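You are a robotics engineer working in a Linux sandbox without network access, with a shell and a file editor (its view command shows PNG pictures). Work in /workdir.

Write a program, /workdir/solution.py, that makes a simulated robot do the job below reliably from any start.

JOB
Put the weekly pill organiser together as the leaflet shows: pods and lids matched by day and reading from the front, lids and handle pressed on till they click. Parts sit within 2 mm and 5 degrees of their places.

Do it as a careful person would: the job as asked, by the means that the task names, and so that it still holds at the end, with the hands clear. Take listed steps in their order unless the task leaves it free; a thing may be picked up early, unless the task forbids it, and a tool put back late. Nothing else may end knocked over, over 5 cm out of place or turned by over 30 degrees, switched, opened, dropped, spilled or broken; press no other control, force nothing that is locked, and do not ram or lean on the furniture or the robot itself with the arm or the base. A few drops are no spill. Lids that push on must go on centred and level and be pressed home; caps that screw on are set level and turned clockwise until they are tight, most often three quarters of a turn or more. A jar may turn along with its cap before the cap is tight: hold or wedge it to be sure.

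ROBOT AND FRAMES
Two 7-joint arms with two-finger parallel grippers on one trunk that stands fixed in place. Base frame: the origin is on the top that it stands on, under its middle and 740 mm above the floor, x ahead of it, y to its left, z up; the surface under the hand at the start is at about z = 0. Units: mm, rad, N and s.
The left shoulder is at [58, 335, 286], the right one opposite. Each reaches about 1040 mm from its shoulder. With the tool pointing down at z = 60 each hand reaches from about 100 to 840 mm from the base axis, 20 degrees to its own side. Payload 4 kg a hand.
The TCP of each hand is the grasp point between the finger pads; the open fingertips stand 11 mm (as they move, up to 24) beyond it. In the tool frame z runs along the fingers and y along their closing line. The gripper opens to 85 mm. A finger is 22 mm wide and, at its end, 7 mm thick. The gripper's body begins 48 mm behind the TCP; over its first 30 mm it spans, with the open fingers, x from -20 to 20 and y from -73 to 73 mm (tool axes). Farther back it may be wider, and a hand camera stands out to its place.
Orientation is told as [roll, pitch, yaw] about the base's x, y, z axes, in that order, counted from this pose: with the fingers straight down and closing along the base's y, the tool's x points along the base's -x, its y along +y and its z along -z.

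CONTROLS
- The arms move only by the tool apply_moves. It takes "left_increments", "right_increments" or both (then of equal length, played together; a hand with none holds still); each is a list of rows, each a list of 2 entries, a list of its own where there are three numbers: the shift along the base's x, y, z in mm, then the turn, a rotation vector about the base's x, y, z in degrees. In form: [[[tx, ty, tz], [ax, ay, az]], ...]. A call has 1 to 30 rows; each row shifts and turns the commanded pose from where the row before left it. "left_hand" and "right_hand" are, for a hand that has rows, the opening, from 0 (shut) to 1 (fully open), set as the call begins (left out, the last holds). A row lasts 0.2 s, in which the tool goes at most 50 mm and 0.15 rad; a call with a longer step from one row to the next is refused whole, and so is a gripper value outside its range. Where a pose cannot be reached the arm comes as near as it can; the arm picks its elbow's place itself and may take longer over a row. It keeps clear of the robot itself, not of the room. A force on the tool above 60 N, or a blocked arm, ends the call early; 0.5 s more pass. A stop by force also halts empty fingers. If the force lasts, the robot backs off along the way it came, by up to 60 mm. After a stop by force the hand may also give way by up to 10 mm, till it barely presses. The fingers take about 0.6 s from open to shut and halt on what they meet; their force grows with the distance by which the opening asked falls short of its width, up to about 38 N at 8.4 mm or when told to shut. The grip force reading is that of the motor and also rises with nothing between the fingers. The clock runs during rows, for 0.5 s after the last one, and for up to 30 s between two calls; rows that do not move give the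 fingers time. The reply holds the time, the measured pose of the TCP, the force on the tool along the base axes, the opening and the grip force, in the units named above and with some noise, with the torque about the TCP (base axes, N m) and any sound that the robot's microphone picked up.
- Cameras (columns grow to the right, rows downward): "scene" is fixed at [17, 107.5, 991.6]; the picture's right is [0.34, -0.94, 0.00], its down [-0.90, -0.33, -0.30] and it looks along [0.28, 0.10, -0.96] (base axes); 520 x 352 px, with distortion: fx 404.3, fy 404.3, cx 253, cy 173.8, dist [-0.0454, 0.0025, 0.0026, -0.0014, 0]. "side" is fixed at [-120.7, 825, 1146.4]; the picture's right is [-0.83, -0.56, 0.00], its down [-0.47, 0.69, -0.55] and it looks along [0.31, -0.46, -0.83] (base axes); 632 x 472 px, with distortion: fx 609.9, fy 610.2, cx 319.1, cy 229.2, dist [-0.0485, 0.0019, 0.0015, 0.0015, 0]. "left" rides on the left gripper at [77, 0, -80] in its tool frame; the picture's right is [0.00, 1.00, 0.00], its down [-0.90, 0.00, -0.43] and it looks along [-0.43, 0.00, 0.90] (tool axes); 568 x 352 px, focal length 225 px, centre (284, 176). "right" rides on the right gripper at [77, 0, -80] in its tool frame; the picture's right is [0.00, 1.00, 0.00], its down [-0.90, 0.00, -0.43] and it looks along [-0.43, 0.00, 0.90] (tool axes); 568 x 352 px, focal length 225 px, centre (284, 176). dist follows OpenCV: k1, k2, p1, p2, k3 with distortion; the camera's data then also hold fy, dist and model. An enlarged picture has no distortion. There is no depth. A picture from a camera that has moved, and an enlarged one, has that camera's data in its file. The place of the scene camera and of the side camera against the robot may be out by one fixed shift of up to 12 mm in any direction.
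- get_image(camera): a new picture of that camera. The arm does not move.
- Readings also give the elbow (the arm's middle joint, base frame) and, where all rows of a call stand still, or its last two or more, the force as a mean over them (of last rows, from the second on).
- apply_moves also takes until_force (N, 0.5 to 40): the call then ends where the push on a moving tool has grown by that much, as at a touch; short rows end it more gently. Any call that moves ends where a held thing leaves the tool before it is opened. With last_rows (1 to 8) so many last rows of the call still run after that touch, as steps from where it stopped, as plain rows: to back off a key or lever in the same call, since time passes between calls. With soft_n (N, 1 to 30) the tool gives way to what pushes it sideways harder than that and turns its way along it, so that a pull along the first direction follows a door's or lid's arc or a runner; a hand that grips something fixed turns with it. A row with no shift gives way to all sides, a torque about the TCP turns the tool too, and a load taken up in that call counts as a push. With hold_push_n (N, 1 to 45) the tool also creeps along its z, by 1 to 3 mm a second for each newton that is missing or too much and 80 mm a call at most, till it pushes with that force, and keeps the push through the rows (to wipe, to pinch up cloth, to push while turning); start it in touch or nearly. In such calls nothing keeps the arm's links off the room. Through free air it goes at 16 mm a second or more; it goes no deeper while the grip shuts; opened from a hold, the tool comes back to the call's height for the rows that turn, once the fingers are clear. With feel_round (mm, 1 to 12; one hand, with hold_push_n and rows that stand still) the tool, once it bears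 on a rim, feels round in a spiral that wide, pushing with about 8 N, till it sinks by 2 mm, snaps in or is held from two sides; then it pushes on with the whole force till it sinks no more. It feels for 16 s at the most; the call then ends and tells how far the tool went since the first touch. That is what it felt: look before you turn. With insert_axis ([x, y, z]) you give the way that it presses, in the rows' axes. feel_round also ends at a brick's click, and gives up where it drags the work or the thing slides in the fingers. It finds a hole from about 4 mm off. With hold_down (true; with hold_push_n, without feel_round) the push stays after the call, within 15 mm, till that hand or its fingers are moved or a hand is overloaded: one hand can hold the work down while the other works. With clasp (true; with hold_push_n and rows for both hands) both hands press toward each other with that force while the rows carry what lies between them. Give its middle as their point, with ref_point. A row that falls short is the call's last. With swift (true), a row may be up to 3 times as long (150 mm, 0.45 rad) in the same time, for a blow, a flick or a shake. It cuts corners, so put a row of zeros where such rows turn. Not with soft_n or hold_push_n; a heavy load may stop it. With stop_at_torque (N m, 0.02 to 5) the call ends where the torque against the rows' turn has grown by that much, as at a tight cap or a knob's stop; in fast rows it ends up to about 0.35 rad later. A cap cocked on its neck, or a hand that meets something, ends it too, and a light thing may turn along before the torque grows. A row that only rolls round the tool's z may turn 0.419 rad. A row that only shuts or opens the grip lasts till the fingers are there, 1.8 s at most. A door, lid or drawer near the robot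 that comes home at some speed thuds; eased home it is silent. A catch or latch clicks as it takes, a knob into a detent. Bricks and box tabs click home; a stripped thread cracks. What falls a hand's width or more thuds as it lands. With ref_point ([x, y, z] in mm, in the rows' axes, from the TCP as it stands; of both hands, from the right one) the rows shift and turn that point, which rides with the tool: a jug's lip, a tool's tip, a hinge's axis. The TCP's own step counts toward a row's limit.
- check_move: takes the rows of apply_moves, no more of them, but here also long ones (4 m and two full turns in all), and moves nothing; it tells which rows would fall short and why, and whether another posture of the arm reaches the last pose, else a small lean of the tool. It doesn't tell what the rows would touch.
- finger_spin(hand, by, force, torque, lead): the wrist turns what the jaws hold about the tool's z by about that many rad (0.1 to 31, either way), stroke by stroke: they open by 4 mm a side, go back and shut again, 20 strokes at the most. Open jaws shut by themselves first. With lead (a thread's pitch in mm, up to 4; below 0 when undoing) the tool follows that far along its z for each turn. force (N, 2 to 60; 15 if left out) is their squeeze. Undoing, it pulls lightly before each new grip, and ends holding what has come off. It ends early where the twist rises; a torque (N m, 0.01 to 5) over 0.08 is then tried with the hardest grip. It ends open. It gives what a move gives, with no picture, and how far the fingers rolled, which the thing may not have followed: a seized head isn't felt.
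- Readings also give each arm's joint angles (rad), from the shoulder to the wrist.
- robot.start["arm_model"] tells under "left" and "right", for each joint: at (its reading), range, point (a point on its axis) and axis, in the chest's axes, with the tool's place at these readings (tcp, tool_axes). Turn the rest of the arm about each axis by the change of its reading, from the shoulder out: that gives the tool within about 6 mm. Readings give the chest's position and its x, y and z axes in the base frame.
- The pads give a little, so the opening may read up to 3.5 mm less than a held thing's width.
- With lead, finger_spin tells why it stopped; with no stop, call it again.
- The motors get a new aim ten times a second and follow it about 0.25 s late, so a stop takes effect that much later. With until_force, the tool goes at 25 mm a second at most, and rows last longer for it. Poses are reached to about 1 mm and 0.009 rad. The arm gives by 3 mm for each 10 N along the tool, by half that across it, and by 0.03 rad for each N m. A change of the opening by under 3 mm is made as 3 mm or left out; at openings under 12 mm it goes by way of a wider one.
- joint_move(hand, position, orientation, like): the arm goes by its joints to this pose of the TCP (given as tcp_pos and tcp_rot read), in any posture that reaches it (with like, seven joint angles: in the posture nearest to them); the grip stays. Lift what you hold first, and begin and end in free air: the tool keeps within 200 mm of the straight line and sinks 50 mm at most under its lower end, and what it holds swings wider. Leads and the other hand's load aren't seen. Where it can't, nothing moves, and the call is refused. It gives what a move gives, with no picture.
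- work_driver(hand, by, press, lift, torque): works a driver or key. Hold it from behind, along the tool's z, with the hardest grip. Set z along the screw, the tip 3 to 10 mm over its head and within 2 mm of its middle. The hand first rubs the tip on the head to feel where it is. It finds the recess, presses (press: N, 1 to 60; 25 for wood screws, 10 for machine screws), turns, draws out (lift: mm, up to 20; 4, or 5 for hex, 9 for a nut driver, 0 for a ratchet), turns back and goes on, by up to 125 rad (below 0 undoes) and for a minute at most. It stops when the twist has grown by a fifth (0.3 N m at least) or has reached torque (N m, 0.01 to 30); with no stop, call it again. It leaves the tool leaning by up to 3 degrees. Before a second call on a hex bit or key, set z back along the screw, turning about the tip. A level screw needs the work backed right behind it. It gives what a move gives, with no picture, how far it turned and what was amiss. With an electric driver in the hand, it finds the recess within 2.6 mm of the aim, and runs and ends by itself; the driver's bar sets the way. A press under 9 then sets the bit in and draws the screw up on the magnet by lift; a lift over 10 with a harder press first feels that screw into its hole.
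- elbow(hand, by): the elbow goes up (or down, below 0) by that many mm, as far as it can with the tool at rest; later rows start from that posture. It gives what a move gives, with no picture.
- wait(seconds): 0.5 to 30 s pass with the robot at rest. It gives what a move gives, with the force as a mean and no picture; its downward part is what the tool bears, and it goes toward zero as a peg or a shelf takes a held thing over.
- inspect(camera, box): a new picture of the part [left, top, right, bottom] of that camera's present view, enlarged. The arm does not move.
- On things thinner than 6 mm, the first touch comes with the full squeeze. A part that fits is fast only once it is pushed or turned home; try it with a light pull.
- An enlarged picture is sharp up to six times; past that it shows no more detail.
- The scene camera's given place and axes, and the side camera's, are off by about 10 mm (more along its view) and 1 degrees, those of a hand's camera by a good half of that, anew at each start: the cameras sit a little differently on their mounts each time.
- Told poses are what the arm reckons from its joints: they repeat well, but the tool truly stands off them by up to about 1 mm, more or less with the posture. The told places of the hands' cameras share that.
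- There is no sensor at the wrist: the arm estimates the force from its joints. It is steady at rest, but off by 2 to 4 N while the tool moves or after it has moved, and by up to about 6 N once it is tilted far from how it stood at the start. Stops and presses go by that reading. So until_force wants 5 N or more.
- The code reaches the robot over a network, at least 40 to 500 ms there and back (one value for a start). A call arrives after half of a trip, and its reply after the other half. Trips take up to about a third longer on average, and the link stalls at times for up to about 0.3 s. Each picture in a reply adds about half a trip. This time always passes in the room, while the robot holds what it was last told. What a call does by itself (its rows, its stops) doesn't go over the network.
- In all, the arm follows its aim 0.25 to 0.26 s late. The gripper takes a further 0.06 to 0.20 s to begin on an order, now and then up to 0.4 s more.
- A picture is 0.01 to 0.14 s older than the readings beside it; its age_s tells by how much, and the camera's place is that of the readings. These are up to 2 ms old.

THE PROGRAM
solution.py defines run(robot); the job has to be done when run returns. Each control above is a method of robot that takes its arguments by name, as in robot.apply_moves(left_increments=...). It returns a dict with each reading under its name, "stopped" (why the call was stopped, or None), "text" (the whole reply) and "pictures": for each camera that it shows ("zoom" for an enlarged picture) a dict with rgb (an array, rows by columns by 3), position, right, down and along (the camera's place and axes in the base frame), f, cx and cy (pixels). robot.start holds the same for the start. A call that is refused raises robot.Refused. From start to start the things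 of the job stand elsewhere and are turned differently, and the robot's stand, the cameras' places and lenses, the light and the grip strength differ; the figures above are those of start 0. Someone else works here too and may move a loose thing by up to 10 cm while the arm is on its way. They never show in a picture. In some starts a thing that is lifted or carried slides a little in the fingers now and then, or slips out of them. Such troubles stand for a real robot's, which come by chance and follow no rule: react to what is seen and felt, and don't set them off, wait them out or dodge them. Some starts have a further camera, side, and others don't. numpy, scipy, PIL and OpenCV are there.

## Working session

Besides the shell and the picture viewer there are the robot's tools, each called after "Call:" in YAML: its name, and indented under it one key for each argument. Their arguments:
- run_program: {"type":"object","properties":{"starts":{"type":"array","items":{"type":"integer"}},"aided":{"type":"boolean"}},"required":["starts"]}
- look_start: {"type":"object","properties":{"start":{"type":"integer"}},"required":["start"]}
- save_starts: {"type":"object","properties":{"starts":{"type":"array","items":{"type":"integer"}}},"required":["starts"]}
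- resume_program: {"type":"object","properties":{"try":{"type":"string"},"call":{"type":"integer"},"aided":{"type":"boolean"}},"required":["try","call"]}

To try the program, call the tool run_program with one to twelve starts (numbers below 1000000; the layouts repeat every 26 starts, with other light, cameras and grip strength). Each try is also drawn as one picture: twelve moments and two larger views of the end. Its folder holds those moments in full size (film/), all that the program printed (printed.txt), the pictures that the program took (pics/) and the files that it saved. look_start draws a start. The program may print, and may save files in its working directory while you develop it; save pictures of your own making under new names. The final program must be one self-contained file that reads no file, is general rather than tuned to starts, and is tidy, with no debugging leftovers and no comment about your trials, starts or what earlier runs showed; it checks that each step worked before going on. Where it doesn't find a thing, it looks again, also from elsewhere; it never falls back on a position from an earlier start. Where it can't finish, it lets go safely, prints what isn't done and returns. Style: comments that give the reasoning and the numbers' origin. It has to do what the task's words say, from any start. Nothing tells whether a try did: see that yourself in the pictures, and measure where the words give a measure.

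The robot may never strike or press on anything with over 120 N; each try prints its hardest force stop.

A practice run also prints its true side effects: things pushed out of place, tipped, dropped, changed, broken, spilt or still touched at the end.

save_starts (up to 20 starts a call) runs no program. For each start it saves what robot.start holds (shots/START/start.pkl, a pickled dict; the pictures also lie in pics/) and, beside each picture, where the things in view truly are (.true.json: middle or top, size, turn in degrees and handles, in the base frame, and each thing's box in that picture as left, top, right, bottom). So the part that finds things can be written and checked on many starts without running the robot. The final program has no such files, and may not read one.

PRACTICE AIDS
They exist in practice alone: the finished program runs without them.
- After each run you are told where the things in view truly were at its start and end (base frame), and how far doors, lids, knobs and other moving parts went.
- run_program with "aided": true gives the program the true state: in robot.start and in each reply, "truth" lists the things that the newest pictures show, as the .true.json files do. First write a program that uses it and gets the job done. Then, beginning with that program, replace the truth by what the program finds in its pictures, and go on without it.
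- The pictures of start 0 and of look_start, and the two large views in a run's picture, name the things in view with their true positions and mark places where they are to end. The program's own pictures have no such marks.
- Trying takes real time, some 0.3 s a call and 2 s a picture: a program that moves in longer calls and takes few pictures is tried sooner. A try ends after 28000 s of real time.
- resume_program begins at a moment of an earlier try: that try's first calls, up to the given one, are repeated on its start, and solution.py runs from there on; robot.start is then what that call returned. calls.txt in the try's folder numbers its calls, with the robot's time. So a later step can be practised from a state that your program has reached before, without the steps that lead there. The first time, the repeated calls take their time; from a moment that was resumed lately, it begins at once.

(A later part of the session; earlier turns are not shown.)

```bash
cd /workdir; sed -n 1,420p solution.py
```

```text
"""Puts the weekly pill organiser together: pods, then lids, then the handle.

The hand cameras survey the table and are calibrated on the caddy. Each part is
found by its colour and shape, its front is read from its print, and its pose is
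fitted to its edges. Just before it goes in, the part and its place are measured
in one picture, so that what is left of the camera's and the arm's errors
cancels. Depth and a last picture tell that a pod is home; lids and handle click.

Units are mm, rad and N. A pose is a 4 x 4 matrix in the base frame.
"""
import copy
import itertools
import re
from collections import Counter, namedtuple
from contextlib import suppress
from functools import cached_property, lru_cache

import cv2
import numpy as np
from scipy import ndimage
from scipy.spatial.transform import Rotation

DEG = np.pi / 180
X, Y, Z = np.eye(3)


class Trouble(Exception):
    """A step did not work; the message says what was seen or felt."""


class FellShort(Trouble):
    """An arm ended its move early so as to keep clear of the robot itself."""


# ------------------------------------------------------------------ geometry

def unit(v):
    return v / np.maximum(np.linalg.norm(v, axis=-1, keepdims=True), 1e-9)


def wrap(angle):
    return (angle + np.pi) % (2 * np.pi) - np.pi


def turn(rotvec):
    return cv2.Rodrigues(np.array(rotvec, float))[0]


def rotvec_of(matrix):
    return Rotation.from_matrix(matrix[:3, :3]).as_rotvec()


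def frame(position=(0, 0, 0), rotation=np.eye(3)):
    pose = np.eye(4)
    pose[:3, :3], pose[:3, 3] = rotation, position
    return pose


def flat(x, y, z=0.0, yaw=0.0):
    return frame((x, y, z), turn(yaw * Z))


HALF_TURN = flat(0, 0, 0, np.pi)


def inverse(pose):
    return frame(-pose[:3, :3].T @ pose[:3, 3], pose[:3, :3].T)


def apply(pose, points):
    return np.asarray(points) @ pose[:3, :3].T + pose[:3, 3]


def shifted(pose, by):
    return frame(pose[:3, 3] + by, pose[:3, :3])


def yaw_of(pose):
    return np.arctan2(pose[1, 0], pose[0, 0])


def nearest_axis(v):
    return np.sign(v) * (np.arange(3) == np.abs(v).argmax())


def levelling(up):
    """The least rotation that takes a direction straight up."""
    axis = np.cross(up, Z)
    return turn(unit(axis if axis.any() else Y) * np.arctan2(np.linalg.norm(axis), up[2]))


def gap(a, b):
    """The distance and the angle between two poses."""
    return np.linalg.norm(a[:3, 3] - b[:3, 3]), np.linalg.norm(rotvec_of(inverse(a) @ b))


def cheapest(options):
    """The options that aren't ruled out, by their cost, which comes first in each."""
    return sorted((option for option in options if option[0] < np.inf), key=lambda o: o[0])


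def grid(*axes):
    """All combinations of the axes' values, with the coordinates last."""
    return np.stack(np.meshgrid(*axes, indexing="ij"), -1).astype(float)


def box(x, y, z):
    """A box as its low and high corner; a single number is a half width."""
    return np.array([(-s, s) if np.isscalar(s) else sorted(s) for s in (x, y, z)], float).T


def corners(block):
    return grid(*block.T).reshape(-1, 3)


def box_distance(block, points):
    """Distance of points from a box, negative inside it."""
    out = np.maximum(block[0] - points, points - block[1])
    return np.linalg.norm(np.maximum(out, 0), axis=-1) + np.minimum(out.max(-1), 0)


def skin(blocks, spacing):
    """Points all over the faces of boxes."""
    points = []
    for block in blocks:
        counts = np.ceil(np.ptp(block, axis=0) / spacing).astype(int) + 1
        cloud = grid(*map(np.linspace, block[0], block[1], counts)).reshape(-1, 3)
        points.append(cloud[box_distance(block, cloud) > -0.01])
    return np.concatenate(points)


def first_hit(pose, blocks, eye, points, grow=0.0):
    """Where the rays from the eye meet the boxes: 1 at the point, inf if never."""
    back = inverse(pose)
    start = apply(back, eye)
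    rays = apply(back, points) - start
    rays[rays == 0] = 1e-9
    nearest = np.full(len(rays), np.inf)
    for low, high in blocks:
        a, b = (low - grow - start) / rays, (high + grow - start) / rays
        enter, leave = np.minimum(a, b).max(1), np.maximum(a, b).min(1)
        nearest = np.where((enter < leave) & (leave > 0), np.minimum(nearest, enter), nearest)
    return nearest


# -------------------------------------------------------------------- shapes

DAYS = ("MON", "TUE", "WED", "THU", "FRI", "SAT", "SUN")
# The leaflet's day colours, red to pink: hue, and the least saturation left under glare.
HUES = np.array([0, 25, 53, 125, 215, 264, 339]) * DEG
HUE_SPREAD = np.array([11, 13, 15, 22, 20, 24, 11]) * DEG
PALEST = np.array([0.14, 0.18, 0.13, 0.12, 0.12, 0.08, 0.055])
HANDLE_GREY = -0.019 - 0.017j  # a little bluer than the caddy's white

# The parts as boxes, from the middle of the underside. Their front faces -y.
SHAPES = {
    "caddy": [box(148, 36, (0, 17))],
    "pod": [box(16, 25, (0, 28))],
    "lid": [box(16, 25, (5, 13)), box(13, 22, (0, 5))],
    "handle": [box(142, 10, (56, 64)), box((134, 142), 10, (0, 56)),
               box((-142, -134), 10, (0, 56))],
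}
# The hollow ones as floor and walls: a part that falls may land inside them.
WALLS = {
    "caddy": [box(148, 36, (0, 5)), box(148, (-36, -20), (0, 17)), box(148, (32, 36), (0, 17)),
              box((-148, -125), 36, (0, 17)), box((125, 148), 36, (0, 17)),
              *(box((x - 1, x + 1), 36, (0, 17)) for x in range(-90, 91, 36))],
    "pod": [box(16, 25, (0, 2)), box(16, (-25, -23), (0, 28)), box(16, (23, 25), (0, 28)),
            box((-16, -14), 25, (0, 28)), box((14, 16), 25, (0, 28))],
}
EDGE_RADIUS = {"caddy": 1, "pod": 1, "lid": 1, "handle": 3}
BAY_PITCH, BAY_Y = 36, 6
SEAT_HEIGHT = {"pod": 5, "lid": 28, "handle": 5}  # of the underside, in the caddy
LABELS = [box(15.9, (-33.2, -21.55), (17, 17)) + X * BAY_PITCH * (day - 3) for day in range(7)]
POD_MOUTH = box(13.7, 22.7, (27.5, 27.5))

# The robot's own fixed parts: the arms' columns; the camera stand's foot, post, plate and pole.
TRUNK = [box((14, 106), (284, 376), (0, 340)), box((14, 106), (-376, -284), (0, 340)),
         box(47, 47, (0, 35)), box(25, 25, (35, 85)), box(80, 25, (85, 115)),
         box((-110, 20), 25, (115, 400))]


def tip_reach(opening):
    """How far the fingertips stand beyond the TCP: they swing forward as they shut."""
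    return np.interp(opening, [20, 50, 62, 85], [24, 21, 19, 13.5])


def finger_boxes(opening):
    """The two pads, pad holders and links, and the linkage behind them, in the tool's frame."""
    half, tip = opening / 2, tip_reach(opening)
    return [box(width, (side * half, side * (half + thick)), (tip - back, tip - front))
            for width, thick, back, front in ((11, 7.5, 7, 0), (11, 14, 36, 7), (18, 27, 70, 36))
            for side in (1, -1)] + [box(20, 64 + opening / 9, (-100, -48))]


WRIST = box(46, 46, (-300, -72))  # round, and the gripper's body with it
HAND_CAMERA = box((55, 102), 24, (-120, -72))


@lru_cache
def edges_of(kind):
    """Points along a shape's edges, each with the normals of the two faces that meet there."""
    rows = []
    for block in SHAPES[kind]:
        middle, half = block.mean(0), np.ptp(block, axis=0) / 2
        for along, a, b in ((X, Y, Z), (Y, X, Z), (Z, X, Y)):
            reach = half @ along - 2.5
            steps = np.linspace(-reach, reach, min(int(reach / (3 if along[2] else 1.3)), 48))
            rows += [(middle + half * (first + second) + s * along, first, second)
                     for first in (a, -a) for second in (b, -b) for s in steps]
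    return np.array(rows).transpose(1, 0, 2)


@lru_cache
def marks_of(kind):
    """Points round the darker patches on a shape's top, with the direction into the patch."""
    rows = []
    for patch in {"caddy": LABELS, "pod": [POD_MOUTH]}.get(kind, []):
        middle, half = patch.mean(0), np.ptp(patch, axis=0) / 2
        for along, out in ((X, Y), (X, -Y), (Y, X), (Y, -X)):
            rows += [(middle + half * (out + s * along), -out) for s in np.linspace(-0.7, 0.7, 7)]
    return np.reshape(rows, (-1, 2, 3)).transpose(1, 0, 2)


class Part:
    """A part of the organiser. Its pose rides with its carrier: a hand, the caddy or none."""

    def __init__(self, kind, day=None):
        self.kind, self.day = kind, day
        self.name = kind if day is None else f"{DAYS[day]} {kind}"
        self.boxes = SHAPES[kind]
        self.bounds = np.array([np.min(self.boxes, (0, 1)), np.max(self.boxes, (0, 1))])
        self.middle = self.bounds.mean(0)
        self.seat = flat(0 if day is None else BAY_PITCH * (day - 3), BAY_Y,
                         SEAT_HEIGHT.get(kind, 0))
        self.carrier = None
        self.local = None
        self.in_doubt = True  # it has to be looked for
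        self.was_read = False  # a close look has told its front, or the handle's ends
        self.done = False  # it is known to sit in its place
        self.failures = Counter()  # of its carries, by arm and closing line

    @property
    def pose(self):
        return self.carrier.pose @ self.local if self.carrier else self.local

    @pose.setter
    def pose(self, pose):
        self.local = inverse(self.carrier.pose) @ pose if self.carrier else pose

    @property
    def centre(self):
        return apply(self.pose, self.middle)

    @property
    def up(self):
        """Its own axis that points most nearly up."""
        return nearest_axis(self.pose[2, :3])

    @property
    def lies_flat(self):
        distance, angle = gap(self.pose, self.grounded(self.pose))
        return distance < 3 and angle < 1 * DEG

    @property
    def stands(self):
        return self.lies_flat and self.up[2] == 1

    def grounded(self, pose):
        """The nearest pose in which it lies flat on the table."""
        rotation = levelling(pose[:3, :3] @ nearest_axis(pose[2, :3])) @ pose[:3, :3]
        pose = frame(apply(pose, self.middle) - rotation @ self.middle, rotation)
        return shifted(pose, -Z * apply(pose, corners(self.bounds))[:, 2].min())

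    def surroundings(self, margin):
        """The corners of a box that holds it with a margin."""
        return apply(self.pose, corners(self.bounds + [[-margin], [margin]]))

    def hollowed(self):
        shell = copy.copy(self)
        shell.boxes = WALLS.get(self.kind, self.boxes)
        return shell

    def lose(self):
        self.hand_to(None)
        self.in_doubt, self.was_read, self.done = True, False, False

    def hand_to(self, carrier):
        pose = self.pose
        self.carrier = carrier
        self.pose = pose

    def distance(self, points):
        local = apply(inverse(self.pose), points)
        return np.min([box_distance(block, local) for block in self.boxes], 0)

    def outline(self, eye):
        """The sharp edges seen from the eye, in the part's frame.

        Gives points, tangents, outward normals and whether the edge is a ridge: a step
        from the lit top to a darker face of the part itself.
        """
        pose = self.pose
        eye, up = apply(inverse(pose), eye), pose[2, :3]
        points, first, second = edges_of(self.kind)
        rays, corner, tangents = eye - points, first + second, np.cross(first, second)
        faces = ((rays * first).sum(1) > 0).astype(int) + ((rays * second).sum(1) > 0)
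        ridge = (faces == 2) & (corner @ up > 0.7) & (self.kind != "lid")
        outward = unit(np.cross(tangents, rays))
        side = corner - (corner @ up)[:, None] * up
        outward = np.where(ridge[:, None], unit(side + 0.3 * up),
                           outward * np.sign((outward * corner).sum(1))[:, None])
        shown = first_hit(np.eye(4), self.boxes, eye, points + 0.3 * corner) > 1
        points = points + EDGE_RADIUS[self.kind] * (outward - corner)
        outward[ridge] = side[ridge]
        # A wall fades into its own shadow where it stands on something.
        shown &= ((faces == 1) | ridge) & (apply(pose, points)[:, 2] > 3)
        if self.kind == "handle":  # its sides are too dark to have a colour
            shown &= corner @ up > 0.7
        if self.kind == "lid" and up[2] > 0.7:  # its plug is lost in its shadow
            shown &= points[:, 2] > 4
        rows = [points[shown], tangents[shown], outward[shown], ridge[shown]]
        if up[2] > 0.7:
            points, inward = marks_of(self.kind)
            marks = points, np.cross(inward, Z), inward, np.ones(len(points), bool)
            rows = [np.concatenate(pair) for pair in zip(rows, marks)]
        return rows


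# ------------------------------------------------------------------ pictures

def chroma_of(rgb):
    """Colour without brightness, as a complex number: angle is hue, size is saturation."""
    r, g, b = np.moveaxis(rgb, -1, 0)
    return (r - (g + b) / 2 + 0.866j * (g - b)) / (r + g + b + 12)  # 12 quiets the dark's grain


def dayness(chroma, day):
    """How clearly a colour is the day's: above 1 it is, below 0 its hue is another."""
    turned = chroma * np.exp(-1j * HUES[day])
    return np.minimum(turned.real / PALEST[day],
                      2 - np.abs(np.angle(turned)) / HUE_SPREAD[day])


def likeness(part, chroma):
    """How much a colour is the part's, from 0 to 1."""
    if part.kind == "handle":
        return np.clip(1.25 - np.abs(chroma - HANDLE_GREY) / 0.04, 0, 1)
    return np.clip(dayness(chroma, part.day) - 0.2, 0, 1)


def sample(image, pixels, smooth=True):
    """The image's values at (column, row) positions."""
    rows, columns = pixels[..., 1], pixels[..., 0]
    if image.ndim == 3:
        return np.stack([sample(image[..., c], pixels) for c in range(3)], -1)
    if smooth:
        return ndimage.map_coordinates(image, [rows, columns], order=1, mode="nearest")
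    return image[np.clip(rows + 0.5, 0, image.shape[0] - 1).astype(int),
                 np.clip(columns + 0.5, 0, image.shape[1] - 1).astype(int)]


class Camera:
    """What is learnt about one camera."""

    def __init__(self):
        self.error = np.eye(4)  # its true pose in its told frame
        self.white = 0j  # its colour cast
        self.table = None  # the colour in which it shows the table


class View:
    """A picture, with the hand that carries the camera if there is one."""

    def __init__(self, picture, camera, arm=None):
        self.picture, self.camera = picture, camera
        axes = np.c_[picture["right"], picture["down"], picture["along"]]
        self.told = frame(picture["position"], Rotation.from_matrix(axes).as_matrix())
        self.focal = picture["f"]
        self.centre = np.array([picture["cx"], picture["cy"]]) - 0.5  # as a pixel's index
        self.size = np.array(picture["rgb"].shape[1::-1])
        self.fingers = None
        if arm:
            self.place_fingers(arm.pose, arm.opening)

    @property
    def pose(self):
        return self.told @ self.camera.error

    @property
    def eye(self):
        return self.pose[:3, 3]

    @cached_property
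    def rgb(self):
        return np.asarray(self.picture["rgb"], np.float32)

    @cached_property
    def tinted(self):
        return chroma_of(cv2.GaussianBlur(self.rgb, (0, 0), 0.7)).astype(np.complex64)

    @property
    def chroma(self):
        return self.tinted - self.camera.white

    def place_fingers(self, tool, opening):
        self.fingers = tool, finger_boxes(opening + 5)  # so that they don't hide what they hold

    def moved(self, tool, opening):
        """This camera's view, without a picture, with the hand at another pose."""
        view = View(self.picture, self.camera)
        view.told = tool @ inverse(self.fingers[0]) @ self.told
        view.place_fingers(tool, opening)
        return view

    def project(self, points):
        local = apply(inverse(self.pose), points)
        return self.centre + self.focal * local[..., :2] / np.maximum(local[..., 2:], 1e-3)

    def scale_at(self, point):
```

```bash
cd /workdir; sed -n 420,900p solution.py
```

```text
    def scale_at(self, point):
        """Pixels to the mm."""
        return self.focal / apply(inverse(self.pose), point)[2]

    def on_plane(self, pixels, height):
        """Where the pixels' rays meet a level plane."""
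        slopes = (np.asarray(pixels) - self.centre) / self.focal
        rays = slopes @ self.pose[:3, :2].T + self.pose[:3, 2]
        return self.eye + rays * (height - self.eye[2]) / np.minimum(rays[..., 2:], -1e-3)

    def frames(self, pixels, border=3):
        return ((pixels >= border) & (pixels <= self.size - 1 - border)).all(-1)

    def sees(self, points, things=()):
        """Which points are in the picture and not behind the robot or the things."""
        seen = self.frames(self.project(points))
        blinds = [(np.eye(4), TRUNK)] + [(t.pose, t.boxes) for t in things]
        for pose, blocks in blinds + ([self.fingers] if self.fingers else []):
            seen &= first_hit(pose, blocks, self.eye, points, 1.0) > 1
        return seen

    def blobs(self, day, gain=1):
        """The pixels of each patch of a day's colour; gain admits paler ones."""
        mask = (dayness(gain * self.chroma, day) > 1).astype(np.uint8)
        count, labels, stats, _ = cv2.connectedComponentsWithStats(mask)
        return [np.argwhere(labels[y:y + h, x:x + w] == i)[:, ::-1] + (x, y)
                for i, (x, y, w, h, area) in enumerate(stats) if i and area >= 12]

    def table_mask(self):
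        """The pixels that show bare table."""
        rgb = cv2.GaussianBlur(self.rgb, (0, 0), 1.3)
        chroma = chroma_of(rgb)
        if self.camera.table is None:  # the commonest colour just ahead of the robot
            floor = grid(np.arange(0, 450, 12), np.arange(-600, 600, 24), [0]).reshape(-1, 3)
            colours = sample(chroma, self.project(floor[self.sees(floor)]), False)
            if len(colours) < 100:
                return np.zeros(chroma.shape, bool)
            alike = np.abs(colours[:, None] - colours) < 0.012
            self.camera.table = colours[alike[alike.sum(1).argmax()]].mean()
        # Shade and glare change its saturation more than its hue.
        off = (chroma - self.camera.table) * np.exp(-1j * np.angle(self.camera.table))
        mask = (np.hypot((off.real - 0.006) / 0.03, off.imag / 0.019) < 1) & (rgb.max(-1) > 30)
        labels, _ = ndimage.label(cv2.medianBlur(mask.astype(np.uint8), 5))
        return (np.bincount(labels.ravel()) > 1500)[labels] & (labels > 0)


# ------------------------------------------------------------- fitting edges

class Edges:
    """Where a picture shows a part's outline, searched within `reach` mm of the model's."""

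    def __init__(self, part, view, things, reach):
        self.part, self.view = part, view
        pose = part.pose
        points, tangents, outward, ridge = part.outline(view.eye)
        others = [t for t in things if t is not part]
        seen = view.sees(apply(pose, points), others)
        faint = np.zeros(len(points), bool)  # against the same day's colour
        for twin in others:
            if part.day is not None and twin.day == part.day:
                faint = ~ridge & np.isfinite(first_hit(twin.pose, twin.boxes, view.eye,
                                                       apply(pose, points + 1.5 * outward)))
        if part.carrier or part.stands:  # only a part that fell onto its twin needs those
            seen &= ~faint
        self.points, self.ridge, self.faint = points[seen], ridge[seen], faint[seen]
        pixels, ahead, beyond = (view.project(apply(pose, (points + step)[seen]))
                                 for step in (0, tangents, outward))
        along = unit(ahead - pixels)
        across = along[:, ::-1] * (1, -1)
        scale = ((beyond - pixels) * across).sum(1)
        self.normals, self.scale = across * np.sign(scale)[:, None], np.abs(scale)
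        # An enlarged picture keeps some of the lens's blur, so its profiles are spread wider.
        step = 0.5 * max(1.0, view.focal / 450) ** 0.5
        limit = np.maximum(reach * self.scale, 2.0)
        count = int(limit.max(initial=0) / step) + 6
        offsets = np.arange(-count, count + 1) * step
        lines = pixels[:, None] + offsets[:, None] * self.normals[:, None]
        spread = (along * np.clip(0.7 * self.scale, 1, 4)[:, None])[:, None]
        rgb = np.mean([sample(view.rgb, lines + k * spread) for k in (-1, 0, 1)], 0)
        strength, self.trust = self.profile(rgb)
        before, after = np.roll(strength, 1, 1), np.roll(strength, -1, 1)
        peaks = (strength > np.maximum(before, after)) & (np.abs(offsets) <= limit[:, None])
        bend = np.maximum(2 * strength - before - after, 1e-6)
        exact = offsets + step * 0.5 * (after - before) / bend  # the top of a parabola
        best = np.argsort(-strength * peaks, 1)[:, :4]
        self.offsets, strength, self.trust = (np.take_along_axis(values * peaks, best, 1)
                                              for values in (exact, strength, self.trust))
        self.weights = (strength > 1) * self.trust * np.minimum(0.4 + strength / 10, 1)
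        # Half a pixel of noise; a rounded edge shifts with the light by 0.2 to 0.3 mm.
        self.scatter = np.hypot(0.5, np.where(self.ridge, 0.3, 0.2) * self.scale)
        self.origins = pixels
        self.choose(np.zeros(len(pixels), int))

    def profile(self, rgb):
        """The edge strength along the profiles (above 1 counts), and how far to trust it."""
        def fall(values, width=1.2):
            return -ndimage.gaussian_filter1d(values, width, axis=1, order=1, mode="nearest")

        if self.part.kind == "caddy":  # white is the only colour with no weak channel
            white = rgb.min(-1)
            return fall(white) / (0.02 * white.max(1, keepdims=True) + 0.5), np.ones(white.shape)
        own = likeness(self.part, chroma_of(ndimage.gaussian_filter1d(rgb, 1.2, axis=1))
                       - self.view.camera.white)
        # Colour tells which edge it is; the sharper step in brightness tells where. Glossy
        # walls mirror other colours, so a step alone counts too, by half.
        leaving = np.clip(fall(own, 3) * 12 - 0.4, 0.4 * self.faint[:, None], 1)
        border = np.linalg.norm(fall(rgb), axis=-1) * (0.4 + leaving)
        ridge = fall(rgb.max(-1)) * np.roll(own, 3, axis=1)
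        inner = self.ridge[:, None]
        return np.where(inner, ridge, border), np.where(inner, 1, np.minimum(0.5 + leaving, 1))

    def choose(self, which):
        """Settles on one of each point's candidate edges."""
        index = np.arange(len(which)), which
        self.pixels = self.origins + self.offsets[index][:, None] * self.normals
        self.found = self.weights[index] > 0
        self.credit = self.trust[index][self.found]

    def shift_from(self, pixels):
        """How far the model's points now lie outward of these pixels."""
        now = self.view.project(apply(self.part.pose, self.points))
        return ((now - pixels) * self.normals).sum(1)

    def misses(self):
        return (self.shift_from(self.pixels) / self.scatter)[self.found]


def settle(edges, unknown, reach):
    """Chooses the candidate edges that one pose explains best, trying from many poses."""
    setter, sizes = unknown
    steps = np.diag(sizes)[np.flatnonzero(sizes)]
    slopes = []
    for step in steps / 100:
        setter(frame(step[:3], turn(step[3:])))
        slopes.append(100 * np.concatenate([e.shift_from(e.origins) / e.scatter for e in edges]))
    setter(np.eye(4))
    slopes = np.array(slopes)
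    offsets = np.concatenate([e.offsets / e.scatter[:, None] for e in edges])
    weights = np.concatenate([e.weights * min(1, 30 / (len(e.points) + 1)) for e in edges])
    per_mm = np.concatenate([e.scale / e.scatter for e in edges])
    # The starts are spread so that they move the outline by up to the reach.
    starts = np.random.default_rng(0).normal(size=(int(20 * reach), len(steps)))
    moved = np.abs(starts @ slopes / per_mm).max(1, initial=1e-6)
    starts *= (np.linspace(0, reach, len(starts)) / moved)[:, None]
    for slack in (4, 3, 2, 1.5, 1, 1):
        shifts = (starts @ slopes)[..., None]
        support = weights / (1 + ((offsets - shifts) / slack) ** 2 / 2) ** 2
        scores = support.max(-1).sum(1) - 0.2 * (starts ** 2).sum(1)
        normal = (slopes * support.sum(-1)[:, None]) @ slopes.T + np.eye(len(steps))
        pull = (support * offsets).sum(-1) @ slopes.T
        starts = np.linalg.solve(normal, pull[..., None])[..., 0]
    choices = support[scores.argmax()].argmax(-1)
    for e, which in zip(edges, np.split(choices, np.cumsum([len(e.points) for e in edges]))):
        e.choose(which)


def solve(edges, unknowns, slack=1.0):
    """Robust Gauss-Newton. An unknown is (setter, expected size of its six corrections)."""
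    sizes = np.concatenate([size for _, size in unknowns]).astype(float)
    free = np.flatnonzero(sizes)
    # Neighbouring points share their errors: a picture counts as about 30 measurements.
    worth = np.concatenate([np.full(e.found.sum(), min(1, 30 / (e.found.sum() + 1)))
                            for e in edges])

    def misses(values):
        full = np.zeros(len(sizes))
        full[free] = values * sizes[free]
        for (setter, _), step in zip(unknowns, full.reshape(-1, 6)):
            setter(frame(step[:3], turn(step[3:])))
        return np.concatenate([e.misses() for e in edges])

    values, basis = np.zeros(len(free)), np.eye(len(free))
    now = np.concatenate([e.misses() for e in edges])
    for _ in range(2):
        start = misses(values)
        slopes = np.array([misses(values + 1e-3 * b) - start for b in basis]).T / 1e-3
        for _ in range(5):
            weighted = slopes.T * worth / (1 + (now / slack) ** 2)
            step = -np.linalg.solve(weighted @ slopes + basis, weighted @ start + values)
            now = start + slopes @ step
        values = values + step
    misses(values)


# Expected corrections of a pose: x, y, z, roll, pitch, yaw.
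LYING = (10, 10, 0, 0, 0, 0.2)  # flat on the table, seen from afar
STANDING = (5, 5, 0.7, 0, 0, 0.1)  # seen close up, where the arm's 1 mm in height matters
SIDEWAYS = (0, 5, 0.7, 0, 0, 0.1)
TUMBLED = (4, 4, 4, 0.1, 0.1, 0.1)
GRIPPED = (1.5, 1, 0.3, 0, 0.004, 0.01)
SLID = (1.5, 1, 4, 0, 0.02, 0.01)
TWISTED = (4, 1, 4, 0, 0.15, 0.01)  # between flat pads a part can only slide and pitch


def movable(part, sizes=LYING):
    """The part's pose as an unknown: corrections about its centre, in level axes."""
    across = (part.carrier or part).pose[:3, 1]  # in a hand, the closing line
    pivot = flat(*part.centre, np.arctan2(-across[0], across[1]))
    rest = inverse(pivot) @ part.pose
    return lambda change: setattr(part, "pose", pivot @ change @ rest), sizes


def colour_matches(part, views, things):
    """Whether the part's colours show where its pose puts them."""
    spots = [(part, part, skin([part.boxes[0] + [[2], [-2]]], 12))]  # whose colour, on what, where
    if part.kind == "caddy":  # its edges alone would also fit a whole bay off
        spots = [(Part("lid", day), part, label.mean(0) + corners(box(14.5, 3, 0)))
                 for day, label in enumerate(LABELS)]
        spots += [(t, t, corners(box(15, 24, 0)) + t.bounds[1] * Z)
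                  for t in things if t.carrier is part and t.day is not None]
    hits = []
    for view in views:
        chroma = view.chroma
        for owner, bearer, points in spots:
            points = apply(bearer.pose, points)
            points = points[view.sees(points, [t for t in things if t is not bearer])]
            hits += list(likeness(owner, sample(chroma, view.project(points), False)) > 0.15)
    return sum(hits) > 0.4 * len(hits)


def fit(part, views, things, sizes=LYING, reach=4):
    """Fits the part's pose to its edges. Returns the share of its outline that agrees."""
    unknown = movable(part, sizes)
    for within in (reach, 1):
        edges = [Edges(part, view, things, within) for view in views]
        settle(edges, movable(part, sizes), within)
        solve(edges, [unknown])
    hits = sum(e.credit[np.abs(e.misses()) < 2.5].sum() for e in edges)
    # The 8 keeps a few points from passing for a part.
    return hits / (sum(len(e.points) for e in edges) + 8) * colour_matches(part, views, things)


def fit_fallen(part, views, things, reach):
    """As fit, for a part that may lie flat on the table or rest on something else.

    A pose that none of the known things would hold up counts for less.
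    """
    fit(part, views, things, TUMBLED, reach)
    on_table = part.grounded(part.pose)
    lift = (apply(part.pose, corners(part.bounds)) - apply(on_table, corners(part.bounds)))[:, 2]
    if lift.max() > 7 or lift.mean() > 3.5:  # the lowest thing to rest on is a bay's floor, at 5 mm
        agreement = fit(part, views, things, TUMBLED, 3)
        hull = apply(part.pose, skin(part.boxes, 4))
        return agreement - 0.15 * all(thing.distance(hull).min() > 4 for thing in things)
    part.pose = on_table
    return fit(part, views, things, STANDING, 2)


# ------------------------------------------------------------------- finding

def guess_caddy(view, cargo=()):
    """The caddy's likeliest pose by the colours of its labels and its cargo, or None."""
    spots = []
    for day in range(7):
        for blob in view.blobs(day) + view.blobs(day, 2.5):  # from afar they blur into the white
            patch = view.on_plane(blob, 17)
            # A label is 32 x 12 mm, and makes one patch with its pod.
            if 14 < np.linalg.norm(np.ptp(patch, axis=0)) < (130 if cargo else 52):
                spots.append((day, (patch.min(0) + patch.max(0)) / 2))
    pattern = grid([-12, 0, 12], [-2, 2], [0]).reshape(-1, 3)
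    marks = [(day, label.mean(0) + pattern) for day, label in enumerate(LABELS)]
    marks += [(p.day, apply(p.local, 2 * p.middle + pattern * (1, 10, 1))) for p in cargo]
    steps = np.arange(-48, 49, 4) if cargo else [0]
    shifts = grid(steps, steps, [0]).reshape(-1, 1, 3)
    along = np.linspace(-140, 140, 15)
    body, around = (grid(along, ys, [17]).reshape(-1, 3) for ys in ([-8, 20, 33], [-52, 52]))
    masks = [dayness(2 * view.chroma, day) > 0.6 for day in range(7)]
    best, best_score = None, 0.45 * len(marks)
    for (i, a), (j, b) in itertools.combinations(spots, 2):
        apart = BAY_PITCH * (j - i)
        if j - i < 2 or abs(np.linalg.norm(b - a) - apart) > apart * (0.25 if cargo else 0.1):
            continue
        pose = flat(*(a + b)[:2] / 2, 17, np.arctan2(*(b - a)[1::-1]))
        pose = pose @ frame(-(LABELS[i] + LABELS[j]).mean(0) / 2)
        scores = sum(sample(masks[day], view.project(apply(pose, points + shifts)), False).mean(1)
                     for day, points in marks)
        inside, outside = (np.median(sample(view.rgb, view.project(apply(pose, p))).min(-1))
                           for p in (body, around))
        # Its likeness on the leaflet has white all round.
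        if scores.max() > best_score and (cargo or inside > 1.3 * outside):
            best, best_score = pose @ frame(shifts[scores.argmax(), 0]), scores.max()
    return best


def find_caddy(caddy, views, things):
    """Places where the caddy may stand, as (agreement, pose)."""
    before, places = caddy.pose, []
    cargo = [t for t in things if t.carrier is caddy and t.day is not None]
    for view in views:
        if (guess := guess_caddy(view, cargo)) is not None:
            caddy.pose = guess
            fit(caddy, [view], things, reach=8)
            places.append((fit(caddy, [view], things), caddy.pose))
    caddy.pose = before
    return places


def calibrate(camera, views, caddy):
    """Finds the mounting error with which a camera's views agree on the caddy's pose.

    Returns how many of the views do.
    """
    edges, guesses, probe = [], [], Part("caddy")
    for view in (view for view in views if view.camera is camera):
        guess = guess_caddy(view)
        probe.pose = guess = caddy.pose if guess is None else guess
        if guess is not None and fit(probe, [view], [], (10, 10, 8, 0.02, 0.02, 0.1), 5) > 0.72:
            edges.append(Edges(probe, view, [], 1))
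            guesses.append(guess)
    if not edges:
        return 0
    mount = (lambda error: setattr(camera, "error", error)), (6, 6, 8, 0.01, 0.01, 0.01)

    def misfit(moved_at):
        """Solves for a caddy that someone has moved before that view, if it isn't the first."""
        camera.error, unknowns = np.eye(4), [mount]
        for i, e in enumerate(edges):
            if i in (0, moved_at):
                placed = Part("caddy")
                placed.pose = guesses[i]
                unknowns.append(movable(placed, (50, 50, 0, 0, 0, 0.5)))
            e.part = placed
        for slack in (20, 5, 1):
            solve(edges, unknowns, slack)
        return sum(np.log1p(e.misses() ** 2).mean() for e in edges) + 0.5 * (moved_at > 0)

    misfit(min(range(len(edges)), key=misfit))
    edges = [e for e in edges if np.mean(np.abs(e.misses()) < 2.5) > 0.8]
    tints = []
    for e in edges:
        caddy.pose, caddy.in_doubt = e.part.pose, False
        ends = apply(caddy.pose, grid([-138, 138], [-26, -20, -14, 26], [17]).reshape(-1, 3))
        tints += list(sample(e.view.tinted, e.view.project(ends[e.view.sees(ends)]), False))
    if tints:
        camera.white = complex(np.median(np.real(tints)), np.median(np.imag(tints)))
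    return len(edges)


def guess_handle(views, up=Z, lift=0):
    """A handle, with that axis up and so far off the table, where its grey bar shows best."""
    probe, step = Part("handle"), 4
    rest = probe.grounded(frame(rotation=levelling(up)) @ frame(-probe.middle))
    probe.pose = rest = shifted(rest, lift * Z)
    height = apply(rest, probe.boxes[0])[:, 2].max() - 2
    plane = grid(np.arange(-100, 760, step), np.arange(-800, 800, step), [height])[:, :, 0]
    points = plane.reshape(-1, 3)
    grey, looks = np.zeros(len(points)), np.full(len(points), 0.3)
    for view in views:
        seen = view.sees(points)
        colours = sample(view.chroma, view.project(points), False)
        grey += seen * np.clip(1.3 - np.abs(colours - HANDLE_GREY) / 0.025, 0, 1)
        looks += seen
    grey = (grey / looks).reshape(plane.shape[:2])
    window = grid(*[np.arange(-43, 44) * step] * 2, [height])[:, :, 0]
    peaks = []
    for yaw in np.arange(0, 180 if up[2] else 360, 2) * DEG:
        out = probe.distance(apply(flat(0, 0, 0, -yaw), window))
        bar, flank = out < -1, (out > 6) & (out < 20)
        match = cv2.filter2D(grey, -1, bar / bar.sum() - flank / flank.sum())
        peaks.append((-match.max(), flat(*points[match.argmax(), :2], 0, yaw) @ rest))
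    probe.pose = cheapest(peaks)[0][1]
    return probe


def find_handle(handle, views, things):
    """Places of the handle, as (agreement, pose). Once it has been seen, it may have fallen."""
    probe = guess_handle(views)
    standing = fit(probe, views, things, reach=6), probe.pose
    if handle.local is None or standing[0] > 0.8:
        return [standing]
    # It may rest on the table, on the caddy or on the lids.
    probes = [guess_handle(views, up, lift) for up in (Z, Y, -Z) for lift in (0, 17, 38)]
    return [standing] + [(fit_fallen(probe, views, things, 6), probe.pose) for probe in probes]


def bar_end(handle, view, side):
    """Where the grey of the handle's bar ends along its own x, within 40 mm of the model's end."""
    xs = side * (handle.bounds[1, 0] + np.arange(-40, 40, 0.5))
    line = apply(handle.pose, grid(xs, np.arange(-4, 5), [63])[:, :, 0])
    chroma = chroma_of(sample(view.rgb, view.project(line)).mean(1)) - view.camera.white
    return xs[ndimage.gaussian_filter1d(likeness(handle, chroma), 2, order=1).argmin()]


def guess_from(blob, view, part):
    """The upright pose in which the part's outline is most like a patch's, with the misfit."""
    angles = np.arange(24) * 15 * DEG
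    ways = np.array([np.cos(angles), np.sin(angles)])
    extent = (blob @ ways).max(0) + 0.3
    points = np.concatenate([corners(block) for block in part.boxes])
    spot = view.on_plane(ways @ extent / 12, part.middle[2])
    poses = [flat(*spot[:2], 0, yaw) for yaw in np.arange(18) * 10 * DEG]
    off = (view.project([apply(pose, points) for pose in poses]) @ ways).max(1) - extent
    misfit = np.abs(off).mean(1) / view.scale_at(spot)
    return misfit.min(), poses[misfit.argmin()]


def find_coloured(part, views, things):
    """Places where a pod or lid of this colour may lie, as (agreement, pose), best first."""
    guesses = [(*guess_from(blob, view, part), view)
               for view in views for blob in view.blobs(part.day) if len(blob) >= 60]
    probe, found = Part(part.kind, part.day), []
    for misfit, pose, view in cheapest(guesses):
        near = [score for score, other in found if gap(pose, other)[0] < 15]
        if misfit < 4.5 and len(near) < 2 and max(near, default=0) < 0.7:
            probe.pose = pose
            vacant = all(thing.distance(probe.centre) > 0 for thing in things)
            if vacant and fit(probe, [view], things, reach=5) > 0.5:
                showing = [v for v in views if v is view or v.sees(probe.centre[None])[0]]
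                found.append((fit(probe, showing, things, reach=3), probe.pose))
            else:
                found.append((0.0, pose))
    return sorted(found, key=lambda place: -place[0])


# ------------------------------------------------- print, and parts that fell

def patch_of(part, view, things, xs, ys, zs):
    """The picture of a patch on the part, or None if something hides it."""
    points = apply(part.pose, grid(xs, ys, zs).reshape(len(xs), -1, 3))
    if not view.sees(points[::4, ::4].reshape(-1, 3), [t for t in things if t is not part]).all():
        return None
    pixels = view.project(points)
    own = dayness(2 * sample(view.chroma, pixels, False), part.day) > 0.5
    return sample(view.rgb, pixels) if own.mean() > 0.25 else None  # print covers up to 0.7


def front_vote(part, view, things):
    """Reads the print: +1 if the part's front is where its pose says, -1 if it is
    at the other end, 0 if the picture doesn't tell."""
    if part.kind == "pod":  # the day stands on the upper half of the front wall alone
        toward = unit(apply(inverse(part.pose), view.eye))
        wall = patch_of(part, view, things, np.arange(-12, 12, 0.25), [25 * np.sign(toward[1])],
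                        np.arange(15, 23, 0.25))
        if wall is None or abs(toward[1]) < 0.3:
            return 0
        strokes = (cv2.GaussianBlur(wall, (0, 0), 4, sigmaY=2)
                   - cv2.GaussianBlur(wall, (0, 0), 4, sigmaY=8))
        contrast = np.abs(strokes).max(-1).mean() / wall.max(-1).mean()
        return int(np.sign(toward[1])) * (int(contrast < 0.03) - int(contrast > 0.07))
    top = patch_of(part, view, things, np.arange(-11, 11, 0.25), np.linspace(-19, 19, 152), [13])
    if top is None:
        return 0
    # The front half's English has 1.8 to 5 times the share of upright strokes that the back
    # half's Chinese has, however the light falls.
    across, along = (np.square(slope).reshape(len(top), 2, -1).sum((0, 2)) + 1
                     for slope in np.gradient(cv2.GaussianBlur(top, (0, 0), 1.5), axis=(0, 1)))
    front, back = across / along
    return int(front > 1.3 * back) - int(back > 1.3 * front)


PLAIN = 0.03  # a bare face shows up to 0.02 of detail, a mouth or print 0.05 or more


def detail_on_top(part, views, things):
    """How much detail shows where the pose has the mouth or print; PLAIN if it is hidden."""
    half = part.bounds[1] - (1.5 if part.kind == "pod" else 5)  # with a pod's rim, without a plug's
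    points = apply(part.pose, grid(*(np.arange(-h, h, 0.5) for h in half[:2]), part.bounds[1:, 2]))
    points, details = points[:, :, 0], []
    for view in views:
        seen = view.sees(points.reshape(-1, 3), [t for t in things if t is not part])
        seen = ndimage.binary_erosion(seen.reshape(points.shape[:2]), iterations=8, border_value=1)
        if seen.mean() > 0.25 and unit(view.eye - points.mean((0, 1))) @ part.pose[:3, 2] > 0.25:
            top = sample(view.rgb, view.project(points))
            fine = cv2.GaussianBlur(top, (0, 0), 1.5) - cv2.GaussianBlur(top, (0, 0), 6)
            details.append(np.abs(fine[seen]).max(1).mean() / (top[seen].max(1).mean() + 20))
    return np.median(details) if details else PLAIN


def find_on_pod(lid, seat, views, things):
    """A lid that has dropped straight onto its pod, as (agreement, pose).

    The bare pod has the same colour and outline, but its inside shifts with the view:
    two pictures of print correlate by about 0.9, two of that inside by about 0.
    """
    probe = Part(lid.kind, lid.day)
    probe.pose = seat
    agreement = fit(probe, views, things, STANDING, 3)
    tops = [patch_of(probe, view, things, np.arange(-11, 11, 0.5), np.arange(-19, 19, 0.5), [13])
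            for view in views]
    details = [unit((cv2.GaussianBlur(top, (0, 0), 2) - cv2.GaussianBlur(top, (0, 0), 6)).ravel())
               for top in tops if top is not None]
```

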